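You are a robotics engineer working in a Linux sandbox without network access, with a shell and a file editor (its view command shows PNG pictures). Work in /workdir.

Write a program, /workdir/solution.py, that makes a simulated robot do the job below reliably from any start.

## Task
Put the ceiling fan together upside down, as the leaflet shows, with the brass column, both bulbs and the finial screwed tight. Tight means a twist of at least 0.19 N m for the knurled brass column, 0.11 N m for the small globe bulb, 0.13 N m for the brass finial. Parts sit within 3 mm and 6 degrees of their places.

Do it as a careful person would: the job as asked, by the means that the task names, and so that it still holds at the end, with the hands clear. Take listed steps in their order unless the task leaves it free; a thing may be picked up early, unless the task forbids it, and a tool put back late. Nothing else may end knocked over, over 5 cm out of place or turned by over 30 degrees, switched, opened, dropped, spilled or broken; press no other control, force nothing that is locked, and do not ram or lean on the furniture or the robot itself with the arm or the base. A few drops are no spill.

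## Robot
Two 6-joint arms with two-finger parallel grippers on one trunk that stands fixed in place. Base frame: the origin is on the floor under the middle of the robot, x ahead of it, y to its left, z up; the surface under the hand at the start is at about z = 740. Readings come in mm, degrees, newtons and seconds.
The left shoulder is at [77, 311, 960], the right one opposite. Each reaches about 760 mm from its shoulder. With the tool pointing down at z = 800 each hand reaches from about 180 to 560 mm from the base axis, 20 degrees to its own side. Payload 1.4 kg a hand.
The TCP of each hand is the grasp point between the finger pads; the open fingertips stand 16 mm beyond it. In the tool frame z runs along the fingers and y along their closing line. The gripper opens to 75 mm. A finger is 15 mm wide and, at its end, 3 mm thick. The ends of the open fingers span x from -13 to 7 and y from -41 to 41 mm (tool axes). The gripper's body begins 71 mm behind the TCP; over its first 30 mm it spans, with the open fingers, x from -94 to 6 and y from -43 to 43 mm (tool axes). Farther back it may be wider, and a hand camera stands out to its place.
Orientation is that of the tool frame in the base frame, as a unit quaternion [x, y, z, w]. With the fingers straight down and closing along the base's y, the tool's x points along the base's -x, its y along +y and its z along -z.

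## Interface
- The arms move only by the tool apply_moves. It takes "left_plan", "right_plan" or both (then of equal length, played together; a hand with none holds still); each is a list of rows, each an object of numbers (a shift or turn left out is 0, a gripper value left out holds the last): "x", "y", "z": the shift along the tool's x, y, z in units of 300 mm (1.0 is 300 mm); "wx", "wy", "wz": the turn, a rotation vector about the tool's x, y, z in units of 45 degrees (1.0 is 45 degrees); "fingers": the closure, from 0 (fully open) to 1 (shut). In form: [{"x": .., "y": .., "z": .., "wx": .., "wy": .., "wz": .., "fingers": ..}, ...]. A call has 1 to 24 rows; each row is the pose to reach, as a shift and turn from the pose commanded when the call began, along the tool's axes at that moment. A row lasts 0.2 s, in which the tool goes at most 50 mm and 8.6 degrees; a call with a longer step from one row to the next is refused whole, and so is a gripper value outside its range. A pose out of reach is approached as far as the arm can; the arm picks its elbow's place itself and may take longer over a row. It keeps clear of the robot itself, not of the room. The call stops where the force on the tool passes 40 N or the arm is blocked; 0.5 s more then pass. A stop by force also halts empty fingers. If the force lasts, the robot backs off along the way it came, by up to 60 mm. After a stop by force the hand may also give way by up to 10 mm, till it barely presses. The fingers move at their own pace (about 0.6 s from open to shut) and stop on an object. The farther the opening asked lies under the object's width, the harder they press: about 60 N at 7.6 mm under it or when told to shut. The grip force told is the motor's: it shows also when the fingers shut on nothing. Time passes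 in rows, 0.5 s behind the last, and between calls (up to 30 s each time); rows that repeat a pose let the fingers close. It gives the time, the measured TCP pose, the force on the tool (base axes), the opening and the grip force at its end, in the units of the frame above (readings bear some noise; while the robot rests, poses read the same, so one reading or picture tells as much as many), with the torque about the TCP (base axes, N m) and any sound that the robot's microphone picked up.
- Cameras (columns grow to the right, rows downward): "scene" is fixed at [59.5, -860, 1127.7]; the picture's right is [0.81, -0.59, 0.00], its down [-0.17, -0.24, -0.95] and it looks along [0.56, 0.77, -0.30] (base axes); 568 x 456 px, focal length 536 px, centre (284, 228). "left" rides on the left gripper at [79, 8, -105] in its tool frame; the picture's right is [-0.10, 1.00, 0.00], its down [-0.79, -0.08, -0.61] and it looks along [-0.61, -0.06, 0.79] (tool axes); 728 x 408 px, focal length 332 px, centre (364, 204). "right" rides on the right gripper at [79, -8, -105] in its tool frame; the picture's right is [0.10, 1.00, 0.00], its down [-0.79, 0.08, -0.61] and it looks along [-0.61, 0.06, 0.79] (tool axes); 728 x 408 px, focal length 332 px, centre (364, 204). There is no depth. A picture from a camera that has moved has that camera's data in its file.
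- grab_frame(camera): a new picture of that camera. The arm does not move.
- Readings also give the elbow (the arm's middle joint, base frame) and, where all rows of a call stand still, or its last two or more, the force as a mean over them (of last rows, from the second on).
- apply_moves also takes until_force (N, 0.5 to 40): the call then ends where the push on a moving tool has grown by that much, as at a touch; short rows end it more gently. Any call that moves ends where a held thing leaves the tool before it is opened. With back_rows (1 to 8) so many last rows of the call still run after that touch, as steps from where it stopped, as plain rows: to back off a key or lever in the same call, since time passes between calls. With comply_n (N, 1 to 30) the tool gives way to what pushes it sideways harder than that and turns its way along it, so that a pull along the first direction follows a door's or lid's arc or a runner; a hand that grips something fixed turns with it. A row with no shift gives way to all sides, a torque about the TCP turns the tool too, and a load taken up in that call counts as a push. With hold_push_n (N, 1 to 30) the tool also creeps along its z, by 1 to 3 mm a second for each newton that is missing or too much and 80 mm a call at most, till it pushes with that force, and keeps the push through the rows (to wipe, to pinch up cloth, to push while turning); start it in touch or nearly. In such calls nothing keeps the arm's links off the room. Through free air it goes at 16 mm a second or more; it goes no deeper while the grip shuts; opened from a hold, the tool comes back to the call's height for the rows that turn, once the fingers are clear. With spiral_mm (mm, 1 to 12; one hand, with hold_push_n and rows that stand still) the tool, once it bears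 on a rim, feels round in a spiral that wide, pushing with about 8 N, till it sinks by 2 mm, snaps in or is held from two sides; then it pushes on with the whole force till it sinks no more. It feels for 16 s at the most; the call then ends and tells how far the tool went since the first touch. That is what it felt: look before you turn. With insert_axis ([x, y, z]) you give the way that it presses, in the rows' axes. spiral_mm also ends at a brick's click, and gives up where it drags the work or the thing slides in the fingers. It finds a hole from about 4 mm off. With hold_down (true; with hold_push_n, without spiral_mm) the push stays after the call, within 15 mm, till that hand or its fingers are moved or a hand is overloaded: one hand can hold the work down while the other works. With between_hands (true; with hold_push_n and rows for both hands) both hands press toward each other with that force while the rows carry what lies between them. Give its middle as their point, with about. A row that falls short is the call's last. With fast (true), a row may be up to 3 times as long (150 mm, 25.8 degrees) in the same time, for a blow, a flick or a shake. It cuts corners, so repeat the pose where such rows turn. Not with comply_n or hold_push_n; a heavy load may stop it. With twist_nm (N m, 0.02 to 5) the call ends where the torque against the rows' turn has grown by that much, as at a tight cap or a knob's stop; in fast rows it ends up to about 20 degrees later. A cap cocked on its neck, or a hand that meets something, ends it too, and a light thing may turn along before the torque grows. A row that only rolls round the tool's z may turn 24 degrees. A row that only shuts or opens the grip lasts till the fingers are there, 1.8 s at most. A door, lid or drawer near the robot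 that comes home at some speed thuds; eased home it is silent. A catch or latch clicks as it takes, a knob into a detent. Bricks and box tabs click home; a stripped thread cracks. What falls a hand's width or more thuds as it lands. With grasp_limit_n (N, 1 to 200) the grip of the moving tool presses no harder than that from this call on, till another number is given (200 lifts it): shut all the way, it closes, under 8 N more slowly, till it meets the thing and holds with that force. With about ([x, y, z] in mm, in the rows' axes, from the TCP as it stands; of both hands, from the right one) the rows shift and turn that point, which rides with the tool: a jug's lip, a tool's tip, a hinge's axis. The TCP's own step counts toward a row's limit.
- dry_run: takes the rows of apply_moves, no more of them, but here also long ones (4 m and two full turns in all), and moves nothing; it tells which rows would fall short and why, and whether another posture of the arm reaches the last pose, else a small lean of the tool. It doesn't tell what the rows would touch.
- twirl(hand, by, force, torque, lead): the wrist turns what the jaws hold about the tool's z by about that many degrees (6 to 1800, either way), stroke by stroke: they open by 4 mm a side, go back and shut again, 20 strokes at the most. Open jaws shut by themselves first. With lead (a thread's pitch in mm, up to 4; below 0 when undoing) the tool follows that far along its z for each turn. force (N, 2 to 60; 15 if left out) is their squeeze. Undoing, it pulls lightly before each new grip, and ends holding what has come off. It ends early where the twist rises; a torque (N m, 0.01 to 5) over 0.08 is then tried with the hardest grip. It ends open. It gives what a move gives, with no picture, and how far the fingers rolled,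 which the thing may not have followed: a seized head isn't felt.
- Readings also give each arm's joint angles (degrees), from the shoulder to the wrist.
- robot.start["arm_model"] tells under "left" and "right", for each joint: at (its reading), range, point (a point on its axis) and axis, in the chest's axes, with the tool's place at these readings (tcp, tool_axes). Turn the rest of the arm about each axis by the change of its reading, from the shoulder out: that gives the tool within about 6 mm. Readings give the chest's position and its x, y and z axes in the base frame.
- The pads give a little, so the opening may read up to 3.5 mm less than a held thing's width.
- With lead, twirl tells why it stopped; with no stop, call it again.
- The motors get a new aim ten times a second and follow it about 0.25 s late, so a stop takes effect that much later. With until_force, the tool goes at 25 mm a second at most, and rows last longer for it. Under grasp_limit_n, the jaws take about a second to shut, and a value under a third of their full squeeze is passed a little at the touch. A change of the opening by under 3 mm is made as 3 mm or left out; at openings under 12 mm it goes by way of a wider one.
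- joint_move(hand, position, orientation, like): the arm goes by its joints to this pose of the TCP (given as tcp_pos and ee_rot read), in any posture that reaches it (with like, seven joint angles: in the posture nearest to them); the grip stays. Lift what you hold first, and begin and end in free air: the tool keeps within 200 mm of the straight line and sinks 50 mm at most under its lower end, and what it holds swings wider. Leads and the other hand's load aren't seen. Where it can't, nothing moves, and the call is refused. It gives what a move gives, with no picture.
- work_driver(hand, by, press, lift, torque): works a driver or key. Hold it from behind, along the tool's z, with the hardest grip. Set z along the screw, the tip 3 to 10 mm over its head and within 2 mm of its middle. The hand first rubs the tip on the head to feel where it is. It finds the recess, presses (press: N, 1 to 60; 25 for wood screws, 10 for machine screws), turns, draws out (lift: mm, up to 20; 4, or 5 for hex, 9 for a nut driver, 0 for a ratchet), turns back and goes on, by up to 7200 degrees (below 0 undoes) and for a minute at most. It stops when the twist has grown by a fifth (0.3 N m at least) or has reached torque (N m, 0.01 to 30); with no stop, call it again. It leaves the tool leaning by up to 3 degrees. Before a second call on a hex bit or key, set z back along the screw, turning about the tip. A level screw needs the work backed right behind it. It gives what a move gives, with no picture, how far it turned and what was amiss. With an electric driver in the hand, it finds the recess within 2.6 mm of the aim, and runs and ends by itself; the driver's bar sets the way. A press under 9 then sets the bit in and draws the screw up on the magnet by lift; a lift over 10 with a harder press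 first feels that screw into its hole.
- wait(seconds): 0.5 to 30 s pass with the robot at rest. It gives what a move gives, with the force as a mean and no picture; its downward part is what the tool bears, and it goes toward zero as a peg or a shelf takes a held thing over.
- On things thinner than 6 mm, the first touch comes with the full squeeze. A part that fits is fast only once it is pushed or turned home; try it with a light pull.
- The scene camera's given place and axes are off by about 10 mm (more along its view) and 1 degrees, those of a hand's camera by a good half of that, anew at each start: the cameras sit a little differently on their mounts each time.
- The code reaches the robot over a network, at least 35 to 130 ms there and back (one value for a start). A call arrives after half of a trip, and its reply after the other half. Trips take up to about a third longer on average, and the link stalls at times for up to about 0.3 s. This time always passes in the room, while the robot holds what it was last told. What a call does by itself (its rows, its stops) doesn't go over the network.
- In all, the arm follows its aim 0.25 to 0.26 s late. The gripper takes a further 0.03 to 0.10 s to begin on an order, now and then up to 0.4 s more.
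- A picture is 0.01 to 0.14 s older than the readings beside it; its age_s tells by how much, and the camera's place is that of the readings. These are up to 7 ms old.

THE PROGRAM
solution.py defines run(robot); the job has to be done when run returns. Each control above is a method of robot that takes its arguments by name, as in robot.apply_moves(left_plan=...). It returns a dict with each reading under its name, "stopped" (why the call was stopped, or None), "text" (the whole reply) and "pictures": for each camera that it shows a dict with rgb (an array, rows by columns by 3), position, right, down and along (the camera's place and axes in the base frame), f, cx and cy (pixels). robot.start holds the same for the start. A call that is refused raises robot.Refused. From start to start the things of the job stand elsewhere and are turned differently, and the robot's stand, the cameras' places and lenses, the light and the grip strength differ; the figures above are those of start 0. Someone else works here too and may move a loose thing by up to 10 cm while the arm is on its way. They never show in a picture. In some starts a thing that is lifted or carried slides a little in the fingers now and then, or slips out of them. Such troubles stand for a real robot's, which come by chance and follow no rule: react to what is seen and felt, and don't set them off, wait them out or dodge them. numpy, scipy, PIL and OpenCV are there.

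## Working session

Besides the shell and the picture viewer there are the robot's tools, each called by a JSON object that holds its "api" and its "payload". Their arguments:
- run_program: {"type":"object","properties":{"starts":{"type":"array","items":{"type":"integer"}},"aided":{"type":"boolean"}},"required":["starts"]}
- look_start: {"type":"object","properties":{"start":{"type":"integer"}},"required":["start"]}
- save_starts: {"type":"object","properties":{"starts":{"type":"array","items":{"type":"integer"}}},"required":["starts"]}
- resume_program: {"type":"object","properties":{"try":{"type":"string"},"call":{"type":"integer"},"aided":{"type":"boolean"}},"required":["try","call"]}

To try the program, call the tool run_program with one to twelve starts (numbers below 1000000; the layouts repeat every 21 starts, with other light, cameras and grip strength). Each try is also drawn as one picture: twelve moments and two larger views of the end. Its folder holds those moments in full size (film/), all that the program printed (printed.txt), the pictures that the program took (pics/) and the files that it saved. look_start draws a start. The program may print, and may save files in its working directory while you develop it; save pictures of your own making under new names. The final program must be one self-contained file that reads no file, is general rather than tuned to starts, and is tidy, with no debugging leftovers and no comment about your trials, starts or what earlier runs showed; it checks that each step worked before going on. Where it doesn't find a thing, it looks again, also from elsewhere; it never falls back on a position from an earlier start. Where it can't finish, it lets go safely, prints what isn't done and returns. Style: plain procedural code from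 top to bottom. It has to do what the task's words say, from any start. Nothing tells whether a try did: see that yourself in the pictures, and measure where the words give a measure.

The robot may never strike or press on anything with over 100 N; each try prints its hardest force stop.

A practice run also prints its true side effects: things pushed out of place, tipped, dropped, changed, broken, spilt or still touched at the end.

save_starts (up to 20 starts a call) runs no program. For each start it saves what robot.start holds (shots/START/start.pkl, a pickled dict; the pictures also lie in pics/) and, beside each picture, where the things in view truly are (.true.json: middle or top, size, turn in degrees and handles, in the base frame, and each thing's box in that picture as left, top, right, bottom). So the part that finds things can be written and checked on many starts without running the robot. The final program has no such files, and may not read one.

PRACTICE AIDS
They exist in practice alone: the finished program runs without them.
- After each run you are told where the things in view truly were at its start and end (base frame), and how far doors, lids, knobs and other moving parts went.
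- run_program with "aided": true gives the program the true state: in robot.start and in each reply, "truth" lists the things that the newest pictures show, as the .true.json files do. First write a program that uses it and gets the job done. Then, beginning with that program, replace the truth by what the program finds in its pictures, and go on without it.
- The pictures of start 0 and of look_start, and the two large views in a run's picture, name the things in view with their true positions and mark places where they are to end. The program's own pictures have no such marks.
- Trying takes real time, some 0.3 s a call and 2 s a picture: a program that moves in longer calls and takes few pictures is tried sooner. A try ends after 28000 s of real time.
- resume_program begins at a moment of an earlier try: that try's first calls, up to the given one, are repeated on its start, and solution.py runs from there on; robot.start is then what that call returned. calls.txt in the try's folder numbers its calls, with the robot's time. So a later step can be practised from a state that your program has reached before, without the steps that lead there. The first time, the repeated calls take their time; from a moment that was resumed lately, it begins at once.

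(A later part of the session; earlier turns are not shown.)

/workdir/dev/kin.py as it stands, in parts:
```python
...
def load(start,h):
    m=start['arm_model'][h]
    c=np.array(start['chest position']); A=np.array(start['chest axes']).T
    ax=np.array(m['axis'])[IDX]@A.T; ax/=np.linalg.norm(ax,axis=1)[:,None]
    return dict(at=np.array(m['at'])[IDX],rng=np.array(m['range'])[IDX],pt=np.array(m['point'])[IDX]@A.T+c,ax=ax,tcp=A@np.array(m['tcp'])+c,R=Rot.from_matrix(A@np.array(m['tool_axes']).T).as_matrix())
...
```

View /workdir/runs/022_start161/film.png

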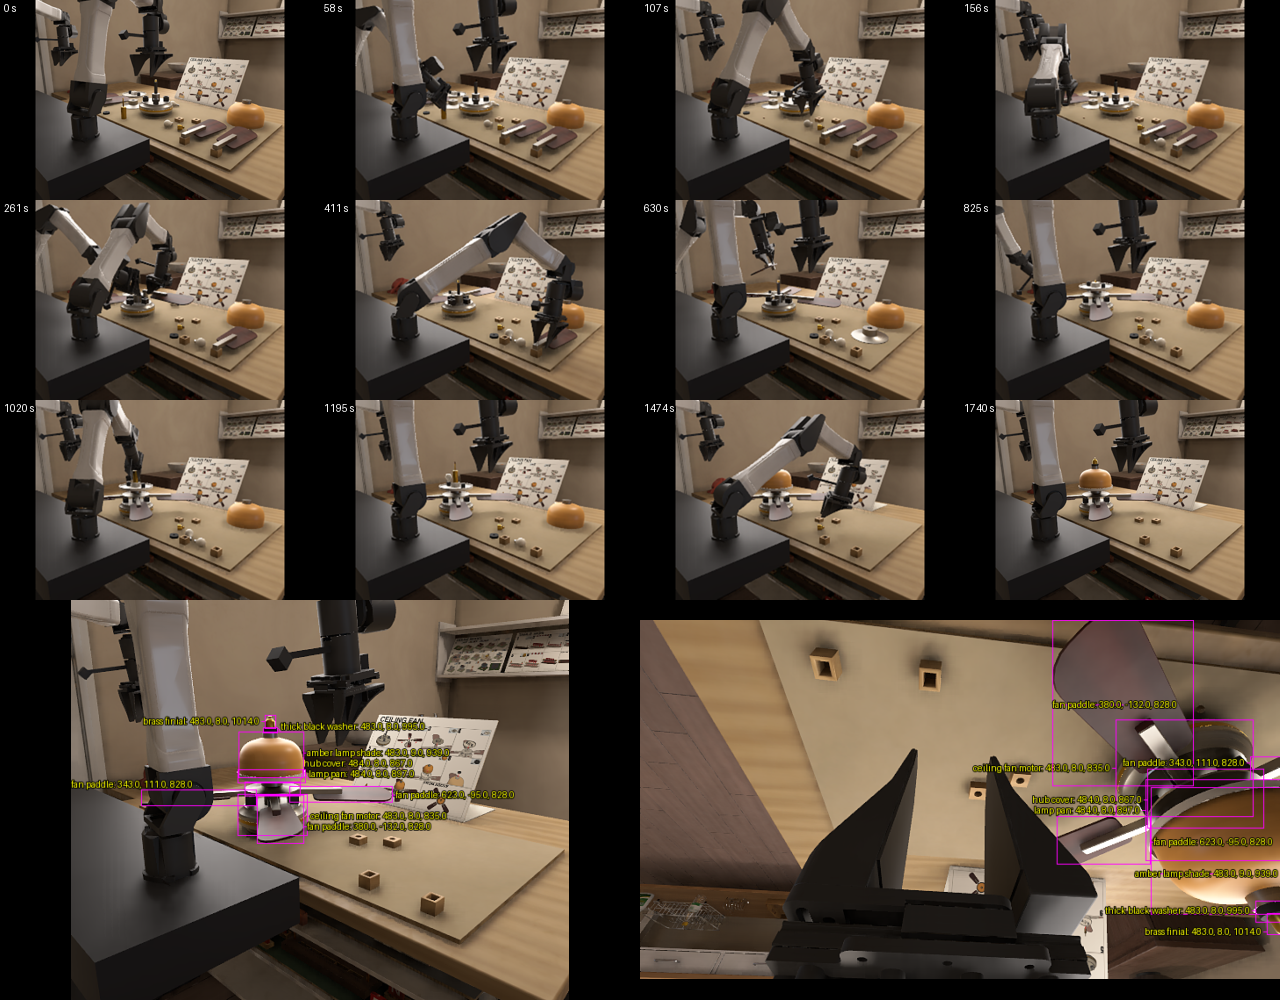

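```bash
cd /workdir; for s in 161 164; do echo == $s; cat runs/022_start$s/printed.txt | head -60; grep -n -i "stop" runs/022_start$s/calls.txt | head -40; done
```

```text
== 161
Trying again at 73 s, as the left arm was stopped: stopped in row 4 (left hand): the force on the tool passed its limit at 40 N (the readings are from after the stop); the commanded pose is now the measured one.
The column is tight, at about 0.33 N m.
The bulb 1 is tight, at about 0.35 N m.
The bulb 2 is tight, at about 0.34 N m.
The finial is tight, at about 0.25 N m.
== 164
Trying again at 157 s, as the right arm was stopped: stopped in row 4 (right hand): the force on the tool passed its limit at 40 N (the readings are from after the stop); the commanded pose is now the measured one.
The column is tight, at about 0.37 N m.
The bulb 1 is tight, at about 0.41 N m.
The bulb 2 is tight, at about 0.45 N m.
Trying again at 1352 s, as the right arm was stopped: stopped in row 5 (right hand): the held thing left the tool; the commanded pose is now the measured one.
The finial is tight, at about 0.26 N m.
```

```bash
cd /workdir; awk 'NR>0' runs/022_start161/calls.txt | sed -n 1,5p | cut -c1-250; echo ...; grep -n -E " (6[0-9]|7[0-9])\.[0-9]" runs/022_start161/calls.txt | head -40 | cut -c1-220; ls runs/022_start161/film runs/022_start161/pics | head -60; echo; grep -n -E " (14[0-9]|15[0-9]|16[0-2])\.[0-9]" runs/022_start164/calls.txt | head -40 | cut -c1-220; ls runs/022_start164/film
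```

```text
1 1.2 s joint_move
2 2.0 s joint_move
3 5.5 s apply_moves
4 5.6 s grab_frame
5 14.5 s apply_moves
...
29:29 60.9 s apply_moves
30:30 63.2 s apply_moves
31:31 63.2 s grab_frame
32:32 67.5 s apply_moves
33:33 67.6 s grab_frame
34:34 70.3 s apply_moves
35:35 71.5 s apply_moves
36:36 72.3 s joint_move
37:37 73.1 s joint_move
38:38 75.1 s apply_moves
39:39 76.9 s apply_moves
40:40 77.0 s grab_frame
41:41 79.7 s apply_moves
runs/022_start161/film:
00_0s.png
01_58s.png
02_107s.png
03_156s.png
04_261s.png
05_411s.png
06_630s.png
07_825s.png
08_1020s.png
09_1195s.png
10_1474s.png
11_1740s.png

runs/022_start161/pics:
000_left.json
000_left.png
000_right.json
000_right.png
000_scene.json
000_scene.png
005_left.json
005_left.png
008_left.json
008_left.png
010_left.json
010_left.png
013_left.json
013_left.png
015_right.json
015_right.png
018_right.json
018_right.png
020_right.json
020_right.png
023_right.json
023_right.png
031_left.json
031_left.png
034_left.json
034_left.png
036_left.json
036_left.png
040_left.json
040_left.png
042_left.json
042_left.png
051_left.json
051_left.png
058_left.json
058_left.png
061_left.json
061_left.png
064_left.json
064_left.png
065_right.json
065_right.png
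073_right.json
073_right.png
075_right.json

76:76 143.3 s apply_moves
77:77 143.4 s grab_frame
78:78 145.3 s apply_moves
79:79 145.4 s grab_frame
80:80 146.9 s apply_moves
81:81 149.1 s apply_moves
82:82 149.1 s grab_frame
83:83 152.2 s apply_moves
84:84 152.3 s grab_frame
85:85 154.7 s apply_moves
86:86 155.9 s apply_moves
87:87 156.7 s joint_move
88:88 157.4 s joint_move
89:89 159.2 s apply_moves
90:90 161.0 s apply_moves
91:91 161.0 s grab_frame
00_0s.png
01_63s.png
02_107s.png
03_176s.png
04_282s.png
05_399s.png
06_606s.png
07_792s.png
08_981s.png
09_1213s.png
10_1420s.png
11_1726s.png
```

```bash
cd /workdir; sed -n 1,420p solution.py
```

```text
"""Puts the ceiling fan together upside down, in the leaflet's order.

The hands' cameras find the parts by fitting their shapes to the pictures' edges, and a filter keeps track of them
and of the arms' errors. Small parts are laid aside, the motor is slid within reach and turned for each paddle, and
then cover, pan, column, bulbs, shade, washer and finial go on. One hand seats a part while the other one watches.
Every step is checked by sight or by feel, and is tried again if it did not work.
"""
from contextlib import suppress
from functools import lru_cache
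from types import SimpleNamespace

import cv2
import numpy as np
from scipy.linalg import block_diag
from scipy.sparse.csgraph import dijkstra
from scipy.spatial import ConvexHull
from scipy.spatial.transform import Rotation

X, Y, Z = np.eye(3)
job = SimpleNamespace()     # all that is known of the robot and the parts


class Failed(Exception):
    """A step that did not work."""


# ---------------------------------------------------------------- geometry
# Poses are 4 x 4 matrices, or stacks of them; lengths are in mm and angles in degrees.

def length(v):
    return np.linalg.norm(v, axis=-1)


def unit(v):
    v = np.asarray(v, float)
    return v / np.maximum(length(v), 1e-9)[..., None]


def shift(x, y=None, z=None):
    vector = np.asarray(x if y is None else (x, y, z), float)
    pose = np.tile(np.eye(4), vector.shape[:-1] + (1, 1))
    pose[..., :3, 3] = vector
    return pose


def turn(vector, about=None):
    """The rotation by a rotation vector, about the origin or a given point."""
    vector = np.asarray(vector, float)
    pose = shift(0 * vector)
    matrices = Rotation.from_rotvec(np.radians(vector.reshape(-1, 3))).as_matrix()
    pose[..., :3, :3] = matrices.reshape(vector.shape + (3,))
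    return pose if about is None else shift(about) @ pose @ shift(-np.asarray(about))


def spin(axis, angles, about=None):
    return turn(np.multiply.outer(angles, axis), about)


def turn_of(pose):
    return np.degrees(Rotation.from_matrix(pose[..., :3, :3]).as_rotvec())


def nudge(six, about=(0, 0, 0)):
    """A turn about a point and a shift, as one pose."""
    return shift(six[..., :3]) @ turn(six[..., 3:], about)


def six_of(pose):
    return np.concatenate([pose[..., :3, 3], turn_of(pose)], -1)


def inv(pose):
    return np.linalg.inv(pose)


def rotate(pose, vectors):
    return np.asarray(vectors, float) @ pose[..., :3, :3].swapaxes(-1, -2)


def apply(pose, points):
    turned = rotate(pose, points)
    return turned + (pose[..., :3, 3] if np.ndim(points) == 1 else pose[..., None, :3, 3])


def heading(v):
    return np.degrees(np.arctan2(v[..., 1], v[..., 0]))


def toward(angle):
    angle = np.radians(angle)
    return np.stack([np.cos(angle), np.sin(angle), 0 * angle], -1)


def wrap(angle, period=360.0):
    return (angle + period / 2) % period - period / 2


def tool_pose(point, yaw, pitch):
    """Fingers down at pitch 0, and level toward yaw at pitch 90."""
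    return shift(point) @ spin(Z, yaw) @ spin(Y, 180 - np.asarray(pitch))


# ---------------------------------------------------------------- shapes
# A shape lists what a camera can see of a part: points on its sharp edges
# (place, tangent, both faces' normals, spacing, tone), points on the outline
# of its round bodies, and convex solids that hide what lies behind them.
# The tone is -1 for a body darker than its surroundings, else 0.

def edge_points(a, b, normal_1, normal_2, step, tone):
    count = max(1, int(length(b - a) / step + 0.37))
    along = ((np.arange(count) + 0.5) / count)[:, None]
    rest = np.r_[unit(b - a), normal_1, normal_2, length(b - a) / count, tone]
    return np.hstack([a + along * (b - a), np.tile(rest, (count, 1))])


def hull_planes(points):
    planes = ConvexHull(points).equations
    return planes[np.sort(np.unique(planes.round(4) + 0.0, axis=0, return_index=True)[1])]


def prism(bottom, top, step=3.0, tone=0, solid=True, sides=True):
    """A body between two polygons, both listed anticlockwise from above."""
    bottom, top = np.asarray(bottom, float), np.asarray(top, float)
    up = unit(np.cross(top - top.mean(0), np.roll(top, -1, 0) - top).sum(0))
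    walls = unit(np.cross(np.roll(bottom, -1, 0) - bottom, top - bottom))
    edges = []
    for i, wall in enumerate(walls):
        k = (i + 1) % len(walls)
        edges.append(edge_points(top[i], top[k], wall, up, step, tone))
        edges.append(edge_points(bottom[i], bottom[k], wall, -up, step, tone))
        if sides:
            edges.append(edge_points(bottom[i], top[i], wall, walls[i - 1], step, tone))
    return dict(edges=np.vstack(edges), rounds=[], solids=[np.vstack([bottom, top])] if solid else [])


def rectangle(x0, x1, half_y, z):
    return np.array([[x0, -half_y, z], [x1, -half_y, z], [x1, half_y, z], [x0, half_y, z]], float)


def block(x0, x1, half_y, z0, z1, **options):
    return prism(rectangle(x0, x1, half_y, z0), rectangle(x0, x1, half_y, z1), **options)


def outline(corners, facing=Z, step=2.5):
    """A closed line on a face, such as the mouth of a hole."""
    pairs = zip(corners, np.roll(corners, -1, 0))
    return dict(edges=np.vstack([edge_points(a, b, facing, facing, step, 0) for a, b in pairs]), rounds=[], solids=[])


def circle(radius, z, normal_1=(0, 1), normal_2=None, step=2.5, tone=0):
    """A round edge; its faces' normals are given as (outward, upward)."""
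    count = 4 * max(3, int(1.57 * radius / step + 0.37))
    out = toward(np.arange(count) * 360 / count)
    normals = [out * n[0] + Z * n[1] for n in (normal_1, normal_1 if normal_2 is None else normal_2)]
    rest = np.tile([2 * np.pi * radius / count, tone], (count, 1))
    return dict(edges=np.hstack([out * radius + Z * z, np.cross(Z, out), *normals, rest]), rounds=[], solids=[])


def lathe(profile, sharp=(), step=2.5, tone=0, solid=True):
    """A convex round body from (radius, z) pairs, upward; sharp lists the pairs that are edges."""
    profile = np.asarray(profile, float)
    runs = np.diff(profile, axis=0)
    normals = np.vstack([[0, -1], unit(runs[:, ::-1] * [1, -1]), [0, 1]])
    rows = []
    for start, run, normal in zip(profile, runs, normals[1:]):
        count = max(1, int(length(run) / step + 0.37))
        rows += [np.r_[start + run * (k + 0.5) / count, normal, length(run) / count, tone] for k in range(count)]
    ring = toward(np.arange(0, 360, 22.5))
    corners = np.vstack([ring * max(r, 0.1) + Z * z for r, z in profile])
    body = dict(edges=np.zeros((0, 14)), rounds=[(np.eye(4), np.array(rows))], solids=[corners] if solid else [])
    return join(body, *[circle(*profile[i], normals[i], normals[i + 1], step, tone) for i in sharp])


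def cylinder(radius, z0, z1, **options):
    return lathe([(radius, z0), (radius, z1)], sharp=(0, 1), **options)


def bulk(shape):
    """The shape as an obstacle only, with no lines."""
    return dict(shape, edges=shape["edges"][:0], rounds=[])


def moved(shape, pose):
    edges = shape["edges"].copy()
    edges[:, :12] = rotate(pose, edges[:, :12].reshape(-1, 3)).reshape(-1, 12)
    edges[:, :3] += pose[:3, 3]
    return dict(edges=edges, rounds=[(pose @ at, rows) for at, rows in shape["rounds"]],
                solids=[apply(pose, corners) for corners in shape["solids"]])


def join(*shapes):
    return dict(edges=np.vstack([s["edges"] for s in shapes]), rounds=sum((s["rounds"] for s in shapes), []),
                solids=sum((s["solids"] for s in shapes), []))


def contour(shape, eye):
    """Points, tangents, outward normals, spacings and tones of the shape's lines, and which ones face the eye."""
    edges = shape["edges"]
    sight = unit(eye - edges[:, :3])
    facing_1, facing_2 = (sight * edges[:, 6:9]).sum(1), (sight * edges[:, 9:12]).sum(1)
    rim = np.minimum(facing_1, facing_2) < 0
    rows = [np.c_[edges[:, :6], edges[:, 6:9] + edges[:, 9:12], edges[:, 12], edges[:, 13] * rim]]
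    shown = [np.maximum(facing_1, facing_2) > 0.06]
    for at, profile in shape["rounds"]:
        local = apply(inv(at), eye)
        radius, z, outward, upward = profile[:, :4].T
        cosine = (radius - upward * (local[2] - z) / np.maximum(outward, 1e-3)) / max(np.hypot(*local[:2]), 1e-3)
        for side in (-1, 1):
            angle = np.arctan2(local[1], local[0]) + side * np.arccos(np.clip(cosine, -1, 1))
            out = np.c_[np.cos(angle), np.sin(angle), 0 * angle]
            points = apply(at, out * radius[:, None] + Z * z[:, None])
            normals = rotate(at, out * outward[:, None] + Z * upward[:, None])
            rows.append(np.c_[points, unit(np.cross(normals, eye - points)), normals, profile[:, 4:]])
            shown.append(np.abs(cosine) < 1)
    for centre, radius in shape.get("balls", ()):
        ray, lean = unit(eye - centre), radius / length(eye - centre)
        first = unit(np.cross(ray, [0.3, 0.5, 0.8]))
        normals = toward(np.arange(0, 360, 10)) @ [first, np.cross(ray, first), ray] * np.sqrt(1 - lean ** 2) + lean * ray
        tangents = unit(np.cross(normals, ray))
        rows.append(np.c_[centre + radius * normals, tangents, normals, np.tile([radius / 6, 0], (36, 1))])
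        shown.append(np.ones(36, bool))
    return np.vstack(rows), np.concatenate(shown)


def hulls(shape):
    """The planes, middle and radius of each solid."""
    if "hulls" not in shape:
        shape["hulls"] = [(hull_planes(c), c.mean(0), length(c - c.mean(0)).max()) for c in shape["solids"]]
    return shape["hulls"]


def hidden(points, eye, shape, margin):
    """Which points lie behind the shape's solids, grown by a margin; all in the shape's frame."""
    behind = np.zeros(len(points), bool)
    rays = eye - points
    ways = unit(rays)
    for planes, middle, radius in hulls(shape):
        offset = middle - eye
        near = np.flatnonzero((offset @ offset - (ways @ offset) ** 2 < (radius + margin) ** 2) & ~behind)
        if len(near):
            depth = margin - points[near] @ planes[:, :3].T - planes[:, 3]
            rate = rays[near] @ planes[:, :3].T
            reach = depth / np.where(np.abs(rate) < 1e-9, 1e-9, rate)
            enter = np.where(rate < 0, reach, 0).max(1)
            leave = np.where(rate >= 0, reach, 1).min(1)
            behind[near] = np.maximum(enter, 0) < np.minimum(leave, 1)
    return behind


def skin(shape, step):
    """Points spread over the faces of the shape's solids."""
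    points = []
    for corners in shape["solids"]:
        for a, b, c in corners[ConvexHull(corners).simplices]:
            count = int(2 * max(length(b - a), length(c - a), length(c - b)) / step) + 1
            u, v = np.tril_indices(count + 1)
            points.append(a + np.outer(u, b - a) / count + np.outer(v, c - b) / count)
    points = np.vstack([*shape["solids"], *points])
    return points[np.unique(np.floor(points / step), axis=0, return_index=True)[1]]


# ---------------------------------------------------------------- the parts and the hands
# A round part has its origin at the middle of its lower end, as it sits in the fan.

TABLE, FELT = 740.0, 749.0
SOCKET_AT, SOCKET_TOP, COLLAR_TOP, SPINDLE_TOP, STUD_TOP = 52.0, 85.5, 100.6, 160.0, 172.0
LAMP_AT, LAMP_TOP = 47.1, 24.9
DOWEL = np.array([-190.0, 45, 0])


def motor_shape():
    socket = join(block(-13.7, 13.7, 12.7, 61.9, SOCKET_TOP, tone=-1), outline(rectangle(-9.2, 9.2, 7.8, SOCKET_TOP)))
    return join(bulk(lathe([(66.5, 0), (86.2, 20), (86.2, 43), (70.1, 61.9)])),
                circle(86.2, 29, (1, 0), step=6), circle(86.2, 36.7, (1, 0), step=6),
                circle(70.1, 61.9, step=5), cylinder(20, 61.9, COLLAR_TOP),
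                *[moved(socket, spin(Z, angle) @ shift(SOCKET_AT * X)) for angle in (45, 135, 225, 315)],
                block(-5.87, 5.87, 5.87, COLLAR_TOP, 157.6, tone=-1),
                lathe([(4.4, SPINDLE_TOP), (4.4, STUD_TOP)], sharp=(1,)))


def paddle_shape():
    """Its origin is where the peg leaves the bar, which runs along x."""
    root = 10.7 * toward(np.array([180, 210, 240, 270])) + [63.3, -23.7, 0]
    tip = 34.6 * toward(np.array([270, 292, 315, 338, 360])) + [222.5, -10, 0]
    half = np.vstack([root, tip])
    rim = np.vstack([half, half[::-1] * [1, -1, 1]])
    blade = moved(prism(rim - 3.8 * Z, rim, step=5, sides=False), shift(-0.85 * Z) @ spin(X, 11.6))
    bar = prism(rectangle(-9.6, 126.6, 8.6, 0), rectangle(-9.2, 126.2, 8.2, 12.3))
    return join(bar, block(-8, 8, 6.5, -20, 0), blade)


def pan_shape():
    lamp = join(cylinder(10.2, 3, LAMP_TOP, tone=-1), circle(7.4, LAMP_TOP))
    return join(bulk(cylinder(83.3, 0, 3)), circle(83.3, 11.2, (1, 0), (0, 1), step=5), circle(83.3, 0, (1, 0), step=5),
                block(-16, 16, 16, 3, 25.9), outline(rectangle(-6.1, 6.1, 6.1, 25.9)),
                moved(lamp, shift(LAMP_AT * Y)), moved(lamp, shift(-LAMP_AT * Y)))


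def bulb_shape():
    globe = 16 * toward(np.arange(-30, 91, 10))[:, :2] + [0, 38.6]
    body = join(lathe([(5.3, 1), (5.3, 11)], sharp=(0,)), bulk(lathe([(5.3, 11), (6.9, 18.3)])),
                lathe([(6.9, 18.3), globe[0]]), bulk(lathe(globe)))
    return dict(body, balls=[(38.6 * Z, 16)])


def board_shape():
    """The felt board, with the stands and blocks on it; its origin is at the middle of its top."""
    stand = block(-13.9, 13.9, 12.5, 0, 24.4)
    rest = join(block(-14.8, 14.8, 14.8, 0, 15.8), circle(6.6, 15.8))
    return join(block(-245, 245, 520, -9, 0, step=12, solid=False),
                *[moved(stand, shift(-200.3, y, 0)) for y in (-450, -325, 325, 450)],
                moved(rest, shift(-40, -170, 0)), moved(rest, shift(0, -235, 0)),
                moved(bulk(cylinder(4, 0, 8)), shift(DOWEL)))


SHAPES = dict(
    board=board_shape(), motor=motor_shape(), paddle=paddle_shape(), pan=pan_shape(), bulb=bulb_shape(),
    cover=join(lathe([(67.9, 0), (67.9, 2.8), (28.4, 10.8)], step=4), circle(67.9, 2.8, step=5),
               cylinder(27, 10.8, 33.8), circle(9.5, 33.8)),
    column=join(lathe([(12.05, 0), (12.05, 54.3), (10.5, 56)], sharp=(0, 2)),
                lathe([(2.74, 56), (2.74, 99.5), (1.5, 100.9)])),
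    shade=join(lathe([(77.8, 0), (77.9, 25), (77.3, 45), (70.8, 63), (57.2, 78), (31.1, 87), (18.8, 89.9)],
                     sharp=(0,), step=5), cylinder(18.85, 89.9, 104.1), circle(3.15, 104.1)),
    washer=join(cylinder(17, 0, 8.8, tone=-1), circle(4.1, 8.8)),
    finial=join(lathe([(12, 0), (12, 14), (8.5, 19.7), (3.9, 22.3)], sharp=(0,), step=2), circle(4.15, 0, (0, -1)),
                lathe([(3.9, 22.6), (4.6, 25.9), (0.5, 29.6)], step=2)))
MIDDLES = dict(board=0 * Z, motor=85 * Z, paddle=80 * X, pan=15 * Z, bulb=36 * Z, cover=20 * Z, column=35 * Z,
               shade=85 * Z, washer=4.4 * Z, finial=9 * Z)
WEIGHTS = dict(paddle=0.9, cover=1.4, pan=1.6, column=0.9, bulb=0.2, shade=1.4, washer=0.1, finial=0.4)


def kind_of(name):
    return name.split()[0]


def mirror(hand):
    return np.array([1, 1 if hand == "left" else -1, 1])


def nominal_mount(hand):
    """The pose of the hand's camera in the tool's frame."""
    side = mirror(hand)[1]
    mount = shift(79, 8 * side, -105)
    axes = np.c_[[-0.1 * side, 1, 0], [-0.79, -0.08 * side, -0.61], [-0.61, -0.06 * side, 0.79]]
    mount[:3, :3] = Rotation.from_matrix(axes).as_matrix()
    return mount


def finger_outline(hand, opening):
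    """The lines of the open fingers as the hand's own camera sees them, each with the finger on one side."""
    runs = [(1, [(4.8, 2, 15.9), (4.8, 6.9, -11.1), (5, 21.8, -47.1), (3.4, 23.8, -51), (2.7, 24.2, -65)]),
            (1, [(-46.1, 1, -28.1), (-8.4, -1, 13.7), (5, -0.4, 16.9)]),
            (1, [(5.7, -31.6, -63.3), (5.5, -9.5, -63.2)]),
            (-1, [(-62, -25.8, -61.4), (5.4, -25.5, -61.4), (5.6, -25.4, -53.5), (5.3, -8, -11.2), (5, -3.5, 15.4),
                  (4.3, -1.2, 17.5), (-8.2, -0.6, 14.8), (-56, -3.3, -39.2)]),
            (0, [(-1.7, -17.9, -69.8), (-1.7, 1.9, -69.8)])]
    edges = []
    for side, corners in runs:
        corners = (np.array(corners) + Y * side * opening / 2) * mirror(hand)
        for a, b in zip(corners, corners[1:]):
            sight = unit(nominal_mount(hand)[:3, 3] - a)
            out = unit(np.cross(sight, b - a)) * mirror(hand)[1]
            edges.append(edge_points(a, b, unit(out + sight), unit(out - sight), 2.5, -1))
    return dict(edges=np.vstack(edges), rounds=[], solids=[])


@lru_cache(maxsize=None)
def gripper_shape(opening):
    """The fingers and the gripper's body, in the tool's frame."""
    sections = np.array([[(x, y, z) for x in (back, 5.5) for y in (0, thick)] for z, back, thick in
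                         [(16, -9, 2.5), (-11, -31, 7), (-35, -53, 17), (-50, -80, 24), (-62, -94, 25.5)]])
    pieces = [np.vstack(pair) + Y * opening / 2 for pair in (sections[:2], sections[1:4], sections[3:])]
    body = block(-94, 6, 45, -101, -62)
    return dict(bulk(body), solids=pieces + [piece * [1, -1, 1] for piece in pieces] + body["solids"])


def wrist_shape(hand):
    """The gripper's motor and the camera on its rod, in the tool's frame."""
    return bulk(join(moved(cylinder(32, -200, -101), shift(-44 * X)), block(-15, 85, 10, -140, -115),
                     moved(block(-12, 12, 12, -24, -1.5), nominal_mount(hand))))


WRISTS = {hand: wrist_shape(hand) for hand in ("left", "right")}
ARM_SHAPES = {1: bulk(block(-35, 35, 45, 0, 300)), 3: bulk(block(-80, 35, 38, -30, 105)),
              2: bulk(prism(rectangle(-95, 35, 45, -35), rectangle(-95, -25, 42, 280)))}


# ---------------------------------------------------------------- fitting shapes to pictures
# Poses here are in the camera's frame. Blinds are the (shape, pose, margin) of what may hide a shape.

BEVEL = 0.9     # how far a seen edge may lie outside or inside the true one


def prepare(picture):
    """Adds what the edge search needs to a camera's picture."""
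    smooth = cv2.GaussianBlur(picture["rgb"].astype(np.float32), (0, 0), 0.7)
    channels = cv2.transform(smooth, np.array([[1 / 3, 1 / 3, 1 / 3], [1, -1, 0], [0, 1, -1]]))
    slopes = [cv2.Sobel(channels, cv2.CV_32F, *d, scale=0.125) for d in ((1, 0), (0, 1))]
    return dict(rgb=smooth, floor=1.5 + 0.025 * channels[..., 0], slopes=slopes, f=picture["f"],
                centre=np.array([picture["cx"], picture["cy"]]) - 0.5)


def project(picture, points):
    return points[..., :2] / np.maximum(points[..., 2:], 1.0) * picture["f"] + picture["centre"]


def inside(picture, pixels, border=3):
    height, width = picture["floor"].shape
    return ((pixels > border) & (pixels < [width - 1 - border, height - 1 - border])).all(-1)


def sample(image, pixels):
    pixels = pixels.astype(np.float32)
    return cv2.remap(image, pixels[..., 0], pixels[..., 1], cv2.INTER_LINEAR, borderMode=cv2.BORDER_REPLICATE)


def visible_lines(picture, shape, pose, blinds):
    """The points on the shape's lines that the picture can show; their tangents keep the shape on one side."""
    rows, shown = contour(shape, inv(pose)[:3, 3])
    points = apply(pose, rows[:, :3])
```

```bash
cd /workdir; grep -n "joint_move" solution.py; python3 - <<'E'
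import json,glob
from PIL import Image
for s,names in ((161,['031_left','034_left','036_left','040_left','042_left']),(164,None)):
    fs=sorted(glob.glob(f'runs/022_start{s}/pics/*.json'))
    for f in fs:
        n=int(f.split('/')[-1][:3])
        if (s==161 and 28<=n<=60) or (s==164 and 74<=n<=110):
            j=json.load(open(f))
            print(f.split('/')[-1], {k:(v if not isinstance(v,list) else [round(x,2) for x in v]) for k,v in j.items() if k in('position','along','t','age_s')})
E
```

```text
988:            take_readings(job.robot.joint_move(hand=hand, position=pose[:3, 3].tolist(),
031_left.json {'position': [241.0, 15.5, 865.7], 'along': [0.96, -0.22, -0.15], 'age_s': 0.052}
034_left.json {'position': [253.4, 20.0, 835.0], 'along': [0.97, -0.21, -0.15], 'age_s': 0.041}
036_left.json {'position': [258.5, 20.9, 818.9], 'along': [0.96, -0.24, -0.15], 'age_s': 0.037}
040_left.json {'position': [258.2, 21.3, 857.2], 'along': [0.96, -0.24, -0.15], 'age_s': 0.03}
042_left.json {'position': [263.3, 356.0, 852.6], 'along': [0.98, -0.09, -0.16], 'age_s': 0.051}
051_left.json {'position': [264.6, 355.1, 850.2], 'along': [0.98, -0.1, -0.16], 'age_s': 0.05}
058_left.json {'position': [261.4, 355.1, 818.1], 'along': [0.98, -0.1, -0.16], 'age_s': 0.032}
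074_right.json {'position': [291.6, -497.0, 823.4], 'along': [0.41, 0.9, -0.16], 'age_s': 0.043}
081_right.json {'position': [294.6, -498.8, 790.0], 'along': [0.42, 0.89, -0.16], 'age_s': 0.028}
084_right.json {'position': [289.9, -511.2, 838.3], 'along': [0.42, 0.89, -0.15], 'age_s': 0.052}
093_right.json {'position': [233.6, -32.8, 875.4], 'along': [0.67, -0.62, -0.41], 'age_s': 0.025}
095_right.json {'position': [235.8, -40.3, 838.9], 'along': [0.69, -0.6, -0.41], 'age_s': 0.026}
098_right.json {'position': [240.4, -42.9, 819.5], 'along': [0.68, -0.61, -0.41], 'age_s': 0.046}
1005_left.json {'position': [339.1, 99.4, 1034.1], 'along': [0.78, -0.58, 0.24], 'age_s': 0.023}
1007_left.json {'position': [350.6, 90.4, 1002.3], 'along': [0.78, -0.58, 0.24], 'age_s': 0.04}
1009_left.json {'position': [357.7, 86.2, 985.8], 'along': [0.78, -0.58, 0.24], 'age_s': 0.044}
1014_left.json {'position': [359.5, 85.4, 983.0], 'along': [0.78, -0.57, 0.25], 'age_s': 0.046}
1018_left.json {'position': [359.0, 85.5, 981.9], 'along': [0.78, -0.57, 0.25], 'age_s': 0.052}
101_right.json {'position': [240.4, -43.6, 858.7], 'along': [0.68, -0.61, -0.41], 'age_s': 0.03}
1023_left.json {'position': [361.3, 83.2, 979.8], 'along': [0.78, -0.57, 0.26], 'age_s': 0.051}
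1027_left.json {'position': [358.5, 86.6, 978.8], 'along': [0.78, -0.57, 0.25], 'age_s': 0.047}
1031_left.json {'position': [358.5, 86.1, 975.6], 'along': [0.78, -0.57, 0.25], 'age_s': 0.039}
1035_left.json {'position': [359.4, 85.8, 978.1], 'along': [0.78, -0.57, 0.25], 'age_s': 0.048}
103_right.json {'position': [257.0, -220.6, 858.0], 'along': [0.82, -0.36, -0.45], 'age_s': 0.037}
1043_left.json {'position': [358.2, 86.3, 977.3], 'along': [0.78, -0.58, 0.24], 'age_s': 0.034}
1048_left.json {'position': [360.9, 84.0, 980.1], 'along': [0.78, -0.57, 0.27], 'age_s': 0.029}
1058_left.json {'position': [357.3, 86.1, 978.9], 'along': [0.78, -0.58, 0.25], 'age_s': 0.039}
1063_left.json {'position': [358.2, 85.0, 978.2], 'along': [0.78, -0.57, 0.26], 'age_s': 0.021}
1075_left.json {'position': [357.4, 85.1, 978.6], 'along': [0.78, -0.58, 0.25], 'age_s': 0.048}
1088_left.json {'position': [358.2, 85.9, 978.6], 'along': [0.78, -0.58, 0.24], 'age_s': 0.025}
1090_left.json {'position': [339.2, 100.6, 1022.2], 'along': [0.78, -0.58, 0.24], 'age_s': 0.045}
1092_left.json {'position': [194.8, 357.0, 1116.7], 'along': [0.7, -0.06, -0.71], 'age_s': 0.029}
1094_right.json {'position': [198.1, -347.7, 1114.4], 'along': [0.71, 0.04, -0.71], 'age_s': 0.054}
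```

```bash
cd /workdir; grep -n "^def " solution.py | sed -n 45,200p
```

```text
407:def inside(picture, pixels, border=3):
412:def sample(image, pixels):
417:def visible_lines(picture, shape, pose, blinds):
432:def trace(picture, lines, pose):
440:def edge_candidates(picture, pixels, normals, tones, reach):
456:def edge_distances(picture):
473:def overlap(picture, lines, poses, slack):
483:def pixel_rates(picture, lines, pose, middle):
491:def search(picture, lines, pose, middle, prior, blur):
507:def align(picture, shape, pose, middle, prior, blinds):
553:def link_poses(hand, angles):
561:def joint_angles(hand, tool):
578:def joint_axes(poses):
582:def joint_torques(poses, point, force, moment=0 * Z):
599:def reserve(name, spread):
609:def attach(name, parent, pose, spread):
615:def loosen(name, spread):
621:def middle_of(name):
625:def parts():
629:def riders(parent):
633:def load_torques(hand, poses):
642:def weight_torques(hand, angles):
649:def angle_errors(hand, angles):
654:def base_error(hand):
658:def true_links(hand, angles):
663:def angles_for(hand, tool):
669:def twist_map(pose):
675:def pose_of_frame(name):
685:def rates_of(name):
701:def correct(errors):
708:def take_readings(reply):
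726:def opening_of(hand):
730:def bodies_of(hand, opening=None):
737:def arm_shapes(hand):
742:def blinds_for(camera, name):
750:def view_of(camera, name):
759:def fit(picture, camera, name):
773:def sight(picture, camera, name, enough=0.4):
787:def try_places(picture, camera, name, places, favour=0.0):
801:def begin_tracking(start):
822:def other_hand(hand):
826:def ground():
830:def body_of(name, pose=None):
835:def berth_shape(radius):
840:def arm_scene(hand, angles):
847:def scene_of(without=(), arm=None):
855:def skin_of(shape):
861:def gaps(points, scene, reach):
879:def points_of(bodies, links):
883:def clearance(hand, angles, scene, reach=30):
889:def comfort(hand, stages, scene, close, opening):
910:def leeway(angles):
915:def between(a, b, step):
921:def straight(a, b, step=4.0):
929:def route(hand, goal):
979:def tool_of(hand):
983:def aim_at_rest():
993:def play(hand, aims):
1015:def drive(hand, angles, push=0 * Z, twist=0.0, free=True):
1040:def follow(hand, path, pace=1.0, **options):
1055:def settle(hand, goal, joints=(0, 1, 2, 3, 4, 5)):
1062:def slide(hand, tool, pace=0.5, **options):
1067:def travel(hand, angles):
1072:def pause(seconds=0.5):
1076:def set_fingers(hand, opening, squeeze=200):
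1080:def picture_from(hand):
1084:def viewpoint(hand, target, score, scene, distances, pitches, swept=()):
1126:def grid(half_x, half_y, step):
1131:def tints_at(picture, points, blinds):
1141:def resting_place(name, pose):
1155:def unclaimed(name, spots):
1164:def likely_poses(picture, camera, name):
1193:def plain_amount(name):
1198:def hunt(picture, camera, name):
1233:def grip(point, pad, width, opening, squeeze, step, pitches):
1238:def seat(carrier, height, entry, depth, above, tip, slack, play):
1243:def thread(tight, squeeze, step, above, below, advance):
1274:def is_round(name):
1278:def level(name):
1286:def as_gripped(name, pose):
1292:def fitting_grasps(name):
1299:def moving_grasps(name):
1322:def retreat(tools):
1327:def grasp_comfort(hand, name, pose, grasps, scene=None):
1341:def comfort_at_fan(hand, name, stages):
1346:def seat_poses(name):
1352:def seating_stages(name, poses):
1360:def best_seat_pose(hand, name, grasp):
1368:def best_fitting_grasp(name):
1382:def fan_at(pose, paddles):
1388:def swept_by_fan():
1396:def later_comfort(name, pose):
1405:def gap_of(name, poses, scene, reach):
1409:def free_poses(hand, name):
1431:def best_move(name, hands, grasps, merits):
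1449:def choose_site():
1459:def best_stand(name, nominal):
1480:def best_shove(goal):
1494:def best_turning_grasp(name):
1518:def look(hand, *names):
1524:def is_loose(name):
1528:def lies_on_its_side(name):
1532:def forget(name):
1537:def scan(hand, sought=None):
1554:def weigh_rests(picture, camera, name):
1573:def seek(picture, camera, name):
1596:def park(hand):
1601:def survey():
1611:def inspect(spot, sought=None):
1622:def find(name):
1633:def grips(hand, name):
1638:def sight_held(picture, camera, name):
1650:def check_hold(hand, name, camera=None):
1661:def watch(hand, name, pose):
1681:def rise(hand, way, least):
1691:def leave(hand):
1695:def tool_for(name, grasp):
1699:def approach(hand, name, grasp):
1728:def close_on(hand, name, squeeze=None):
1738:def take(hand, name, grasp):
1750:def posture_for(hand, name, pose):
1755:def carry(hand, name, pose):
1760:def lay_down(hand, name, pose):
1779:def plan_move(name):
1787:def move_aside(name):
1796:def miss_of_motor(goal):
1802:def drag(hand, hold, pose, effort):
1815:def shove(goal):
1844:def seat_pose(name):
1852:def offset(name):
1858:def tip_rates(hand, name, angles):
1865:def look_twice(hand, name):
1871:def hover_posture(hand, name):
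1878:def line_up(hand, name, farther):
1901:def sink(hand, name, depth):
1908:def rub(hand, name):
1918:def enter(hand, name, pose):
1938:def lower(hand, name):
1960:def make_sure(hand, name):
1971:def let_go(hand, name):
1992:def swing(hand, name, angle, **options):
1999:def bites(hand, name):
2013:def roll(hand, name, grasp):
2023:def roll_down(hand, name, grasp):
2038:def twist_of(hand, axis):
2044:def tighten(hand, name, wanted, before):
2062:def screw_tight(name):
2096:def clear_hands():
2115:def persist(step, *arguments):
2130:def make_ready(name):
2145:def tidy():
2150:def choose_seat(name):
2161:def is_seated(name):
2167:def put_in(name):
2190:def fit_paddle(name, nominal):
2197:def fit_paddles():
```

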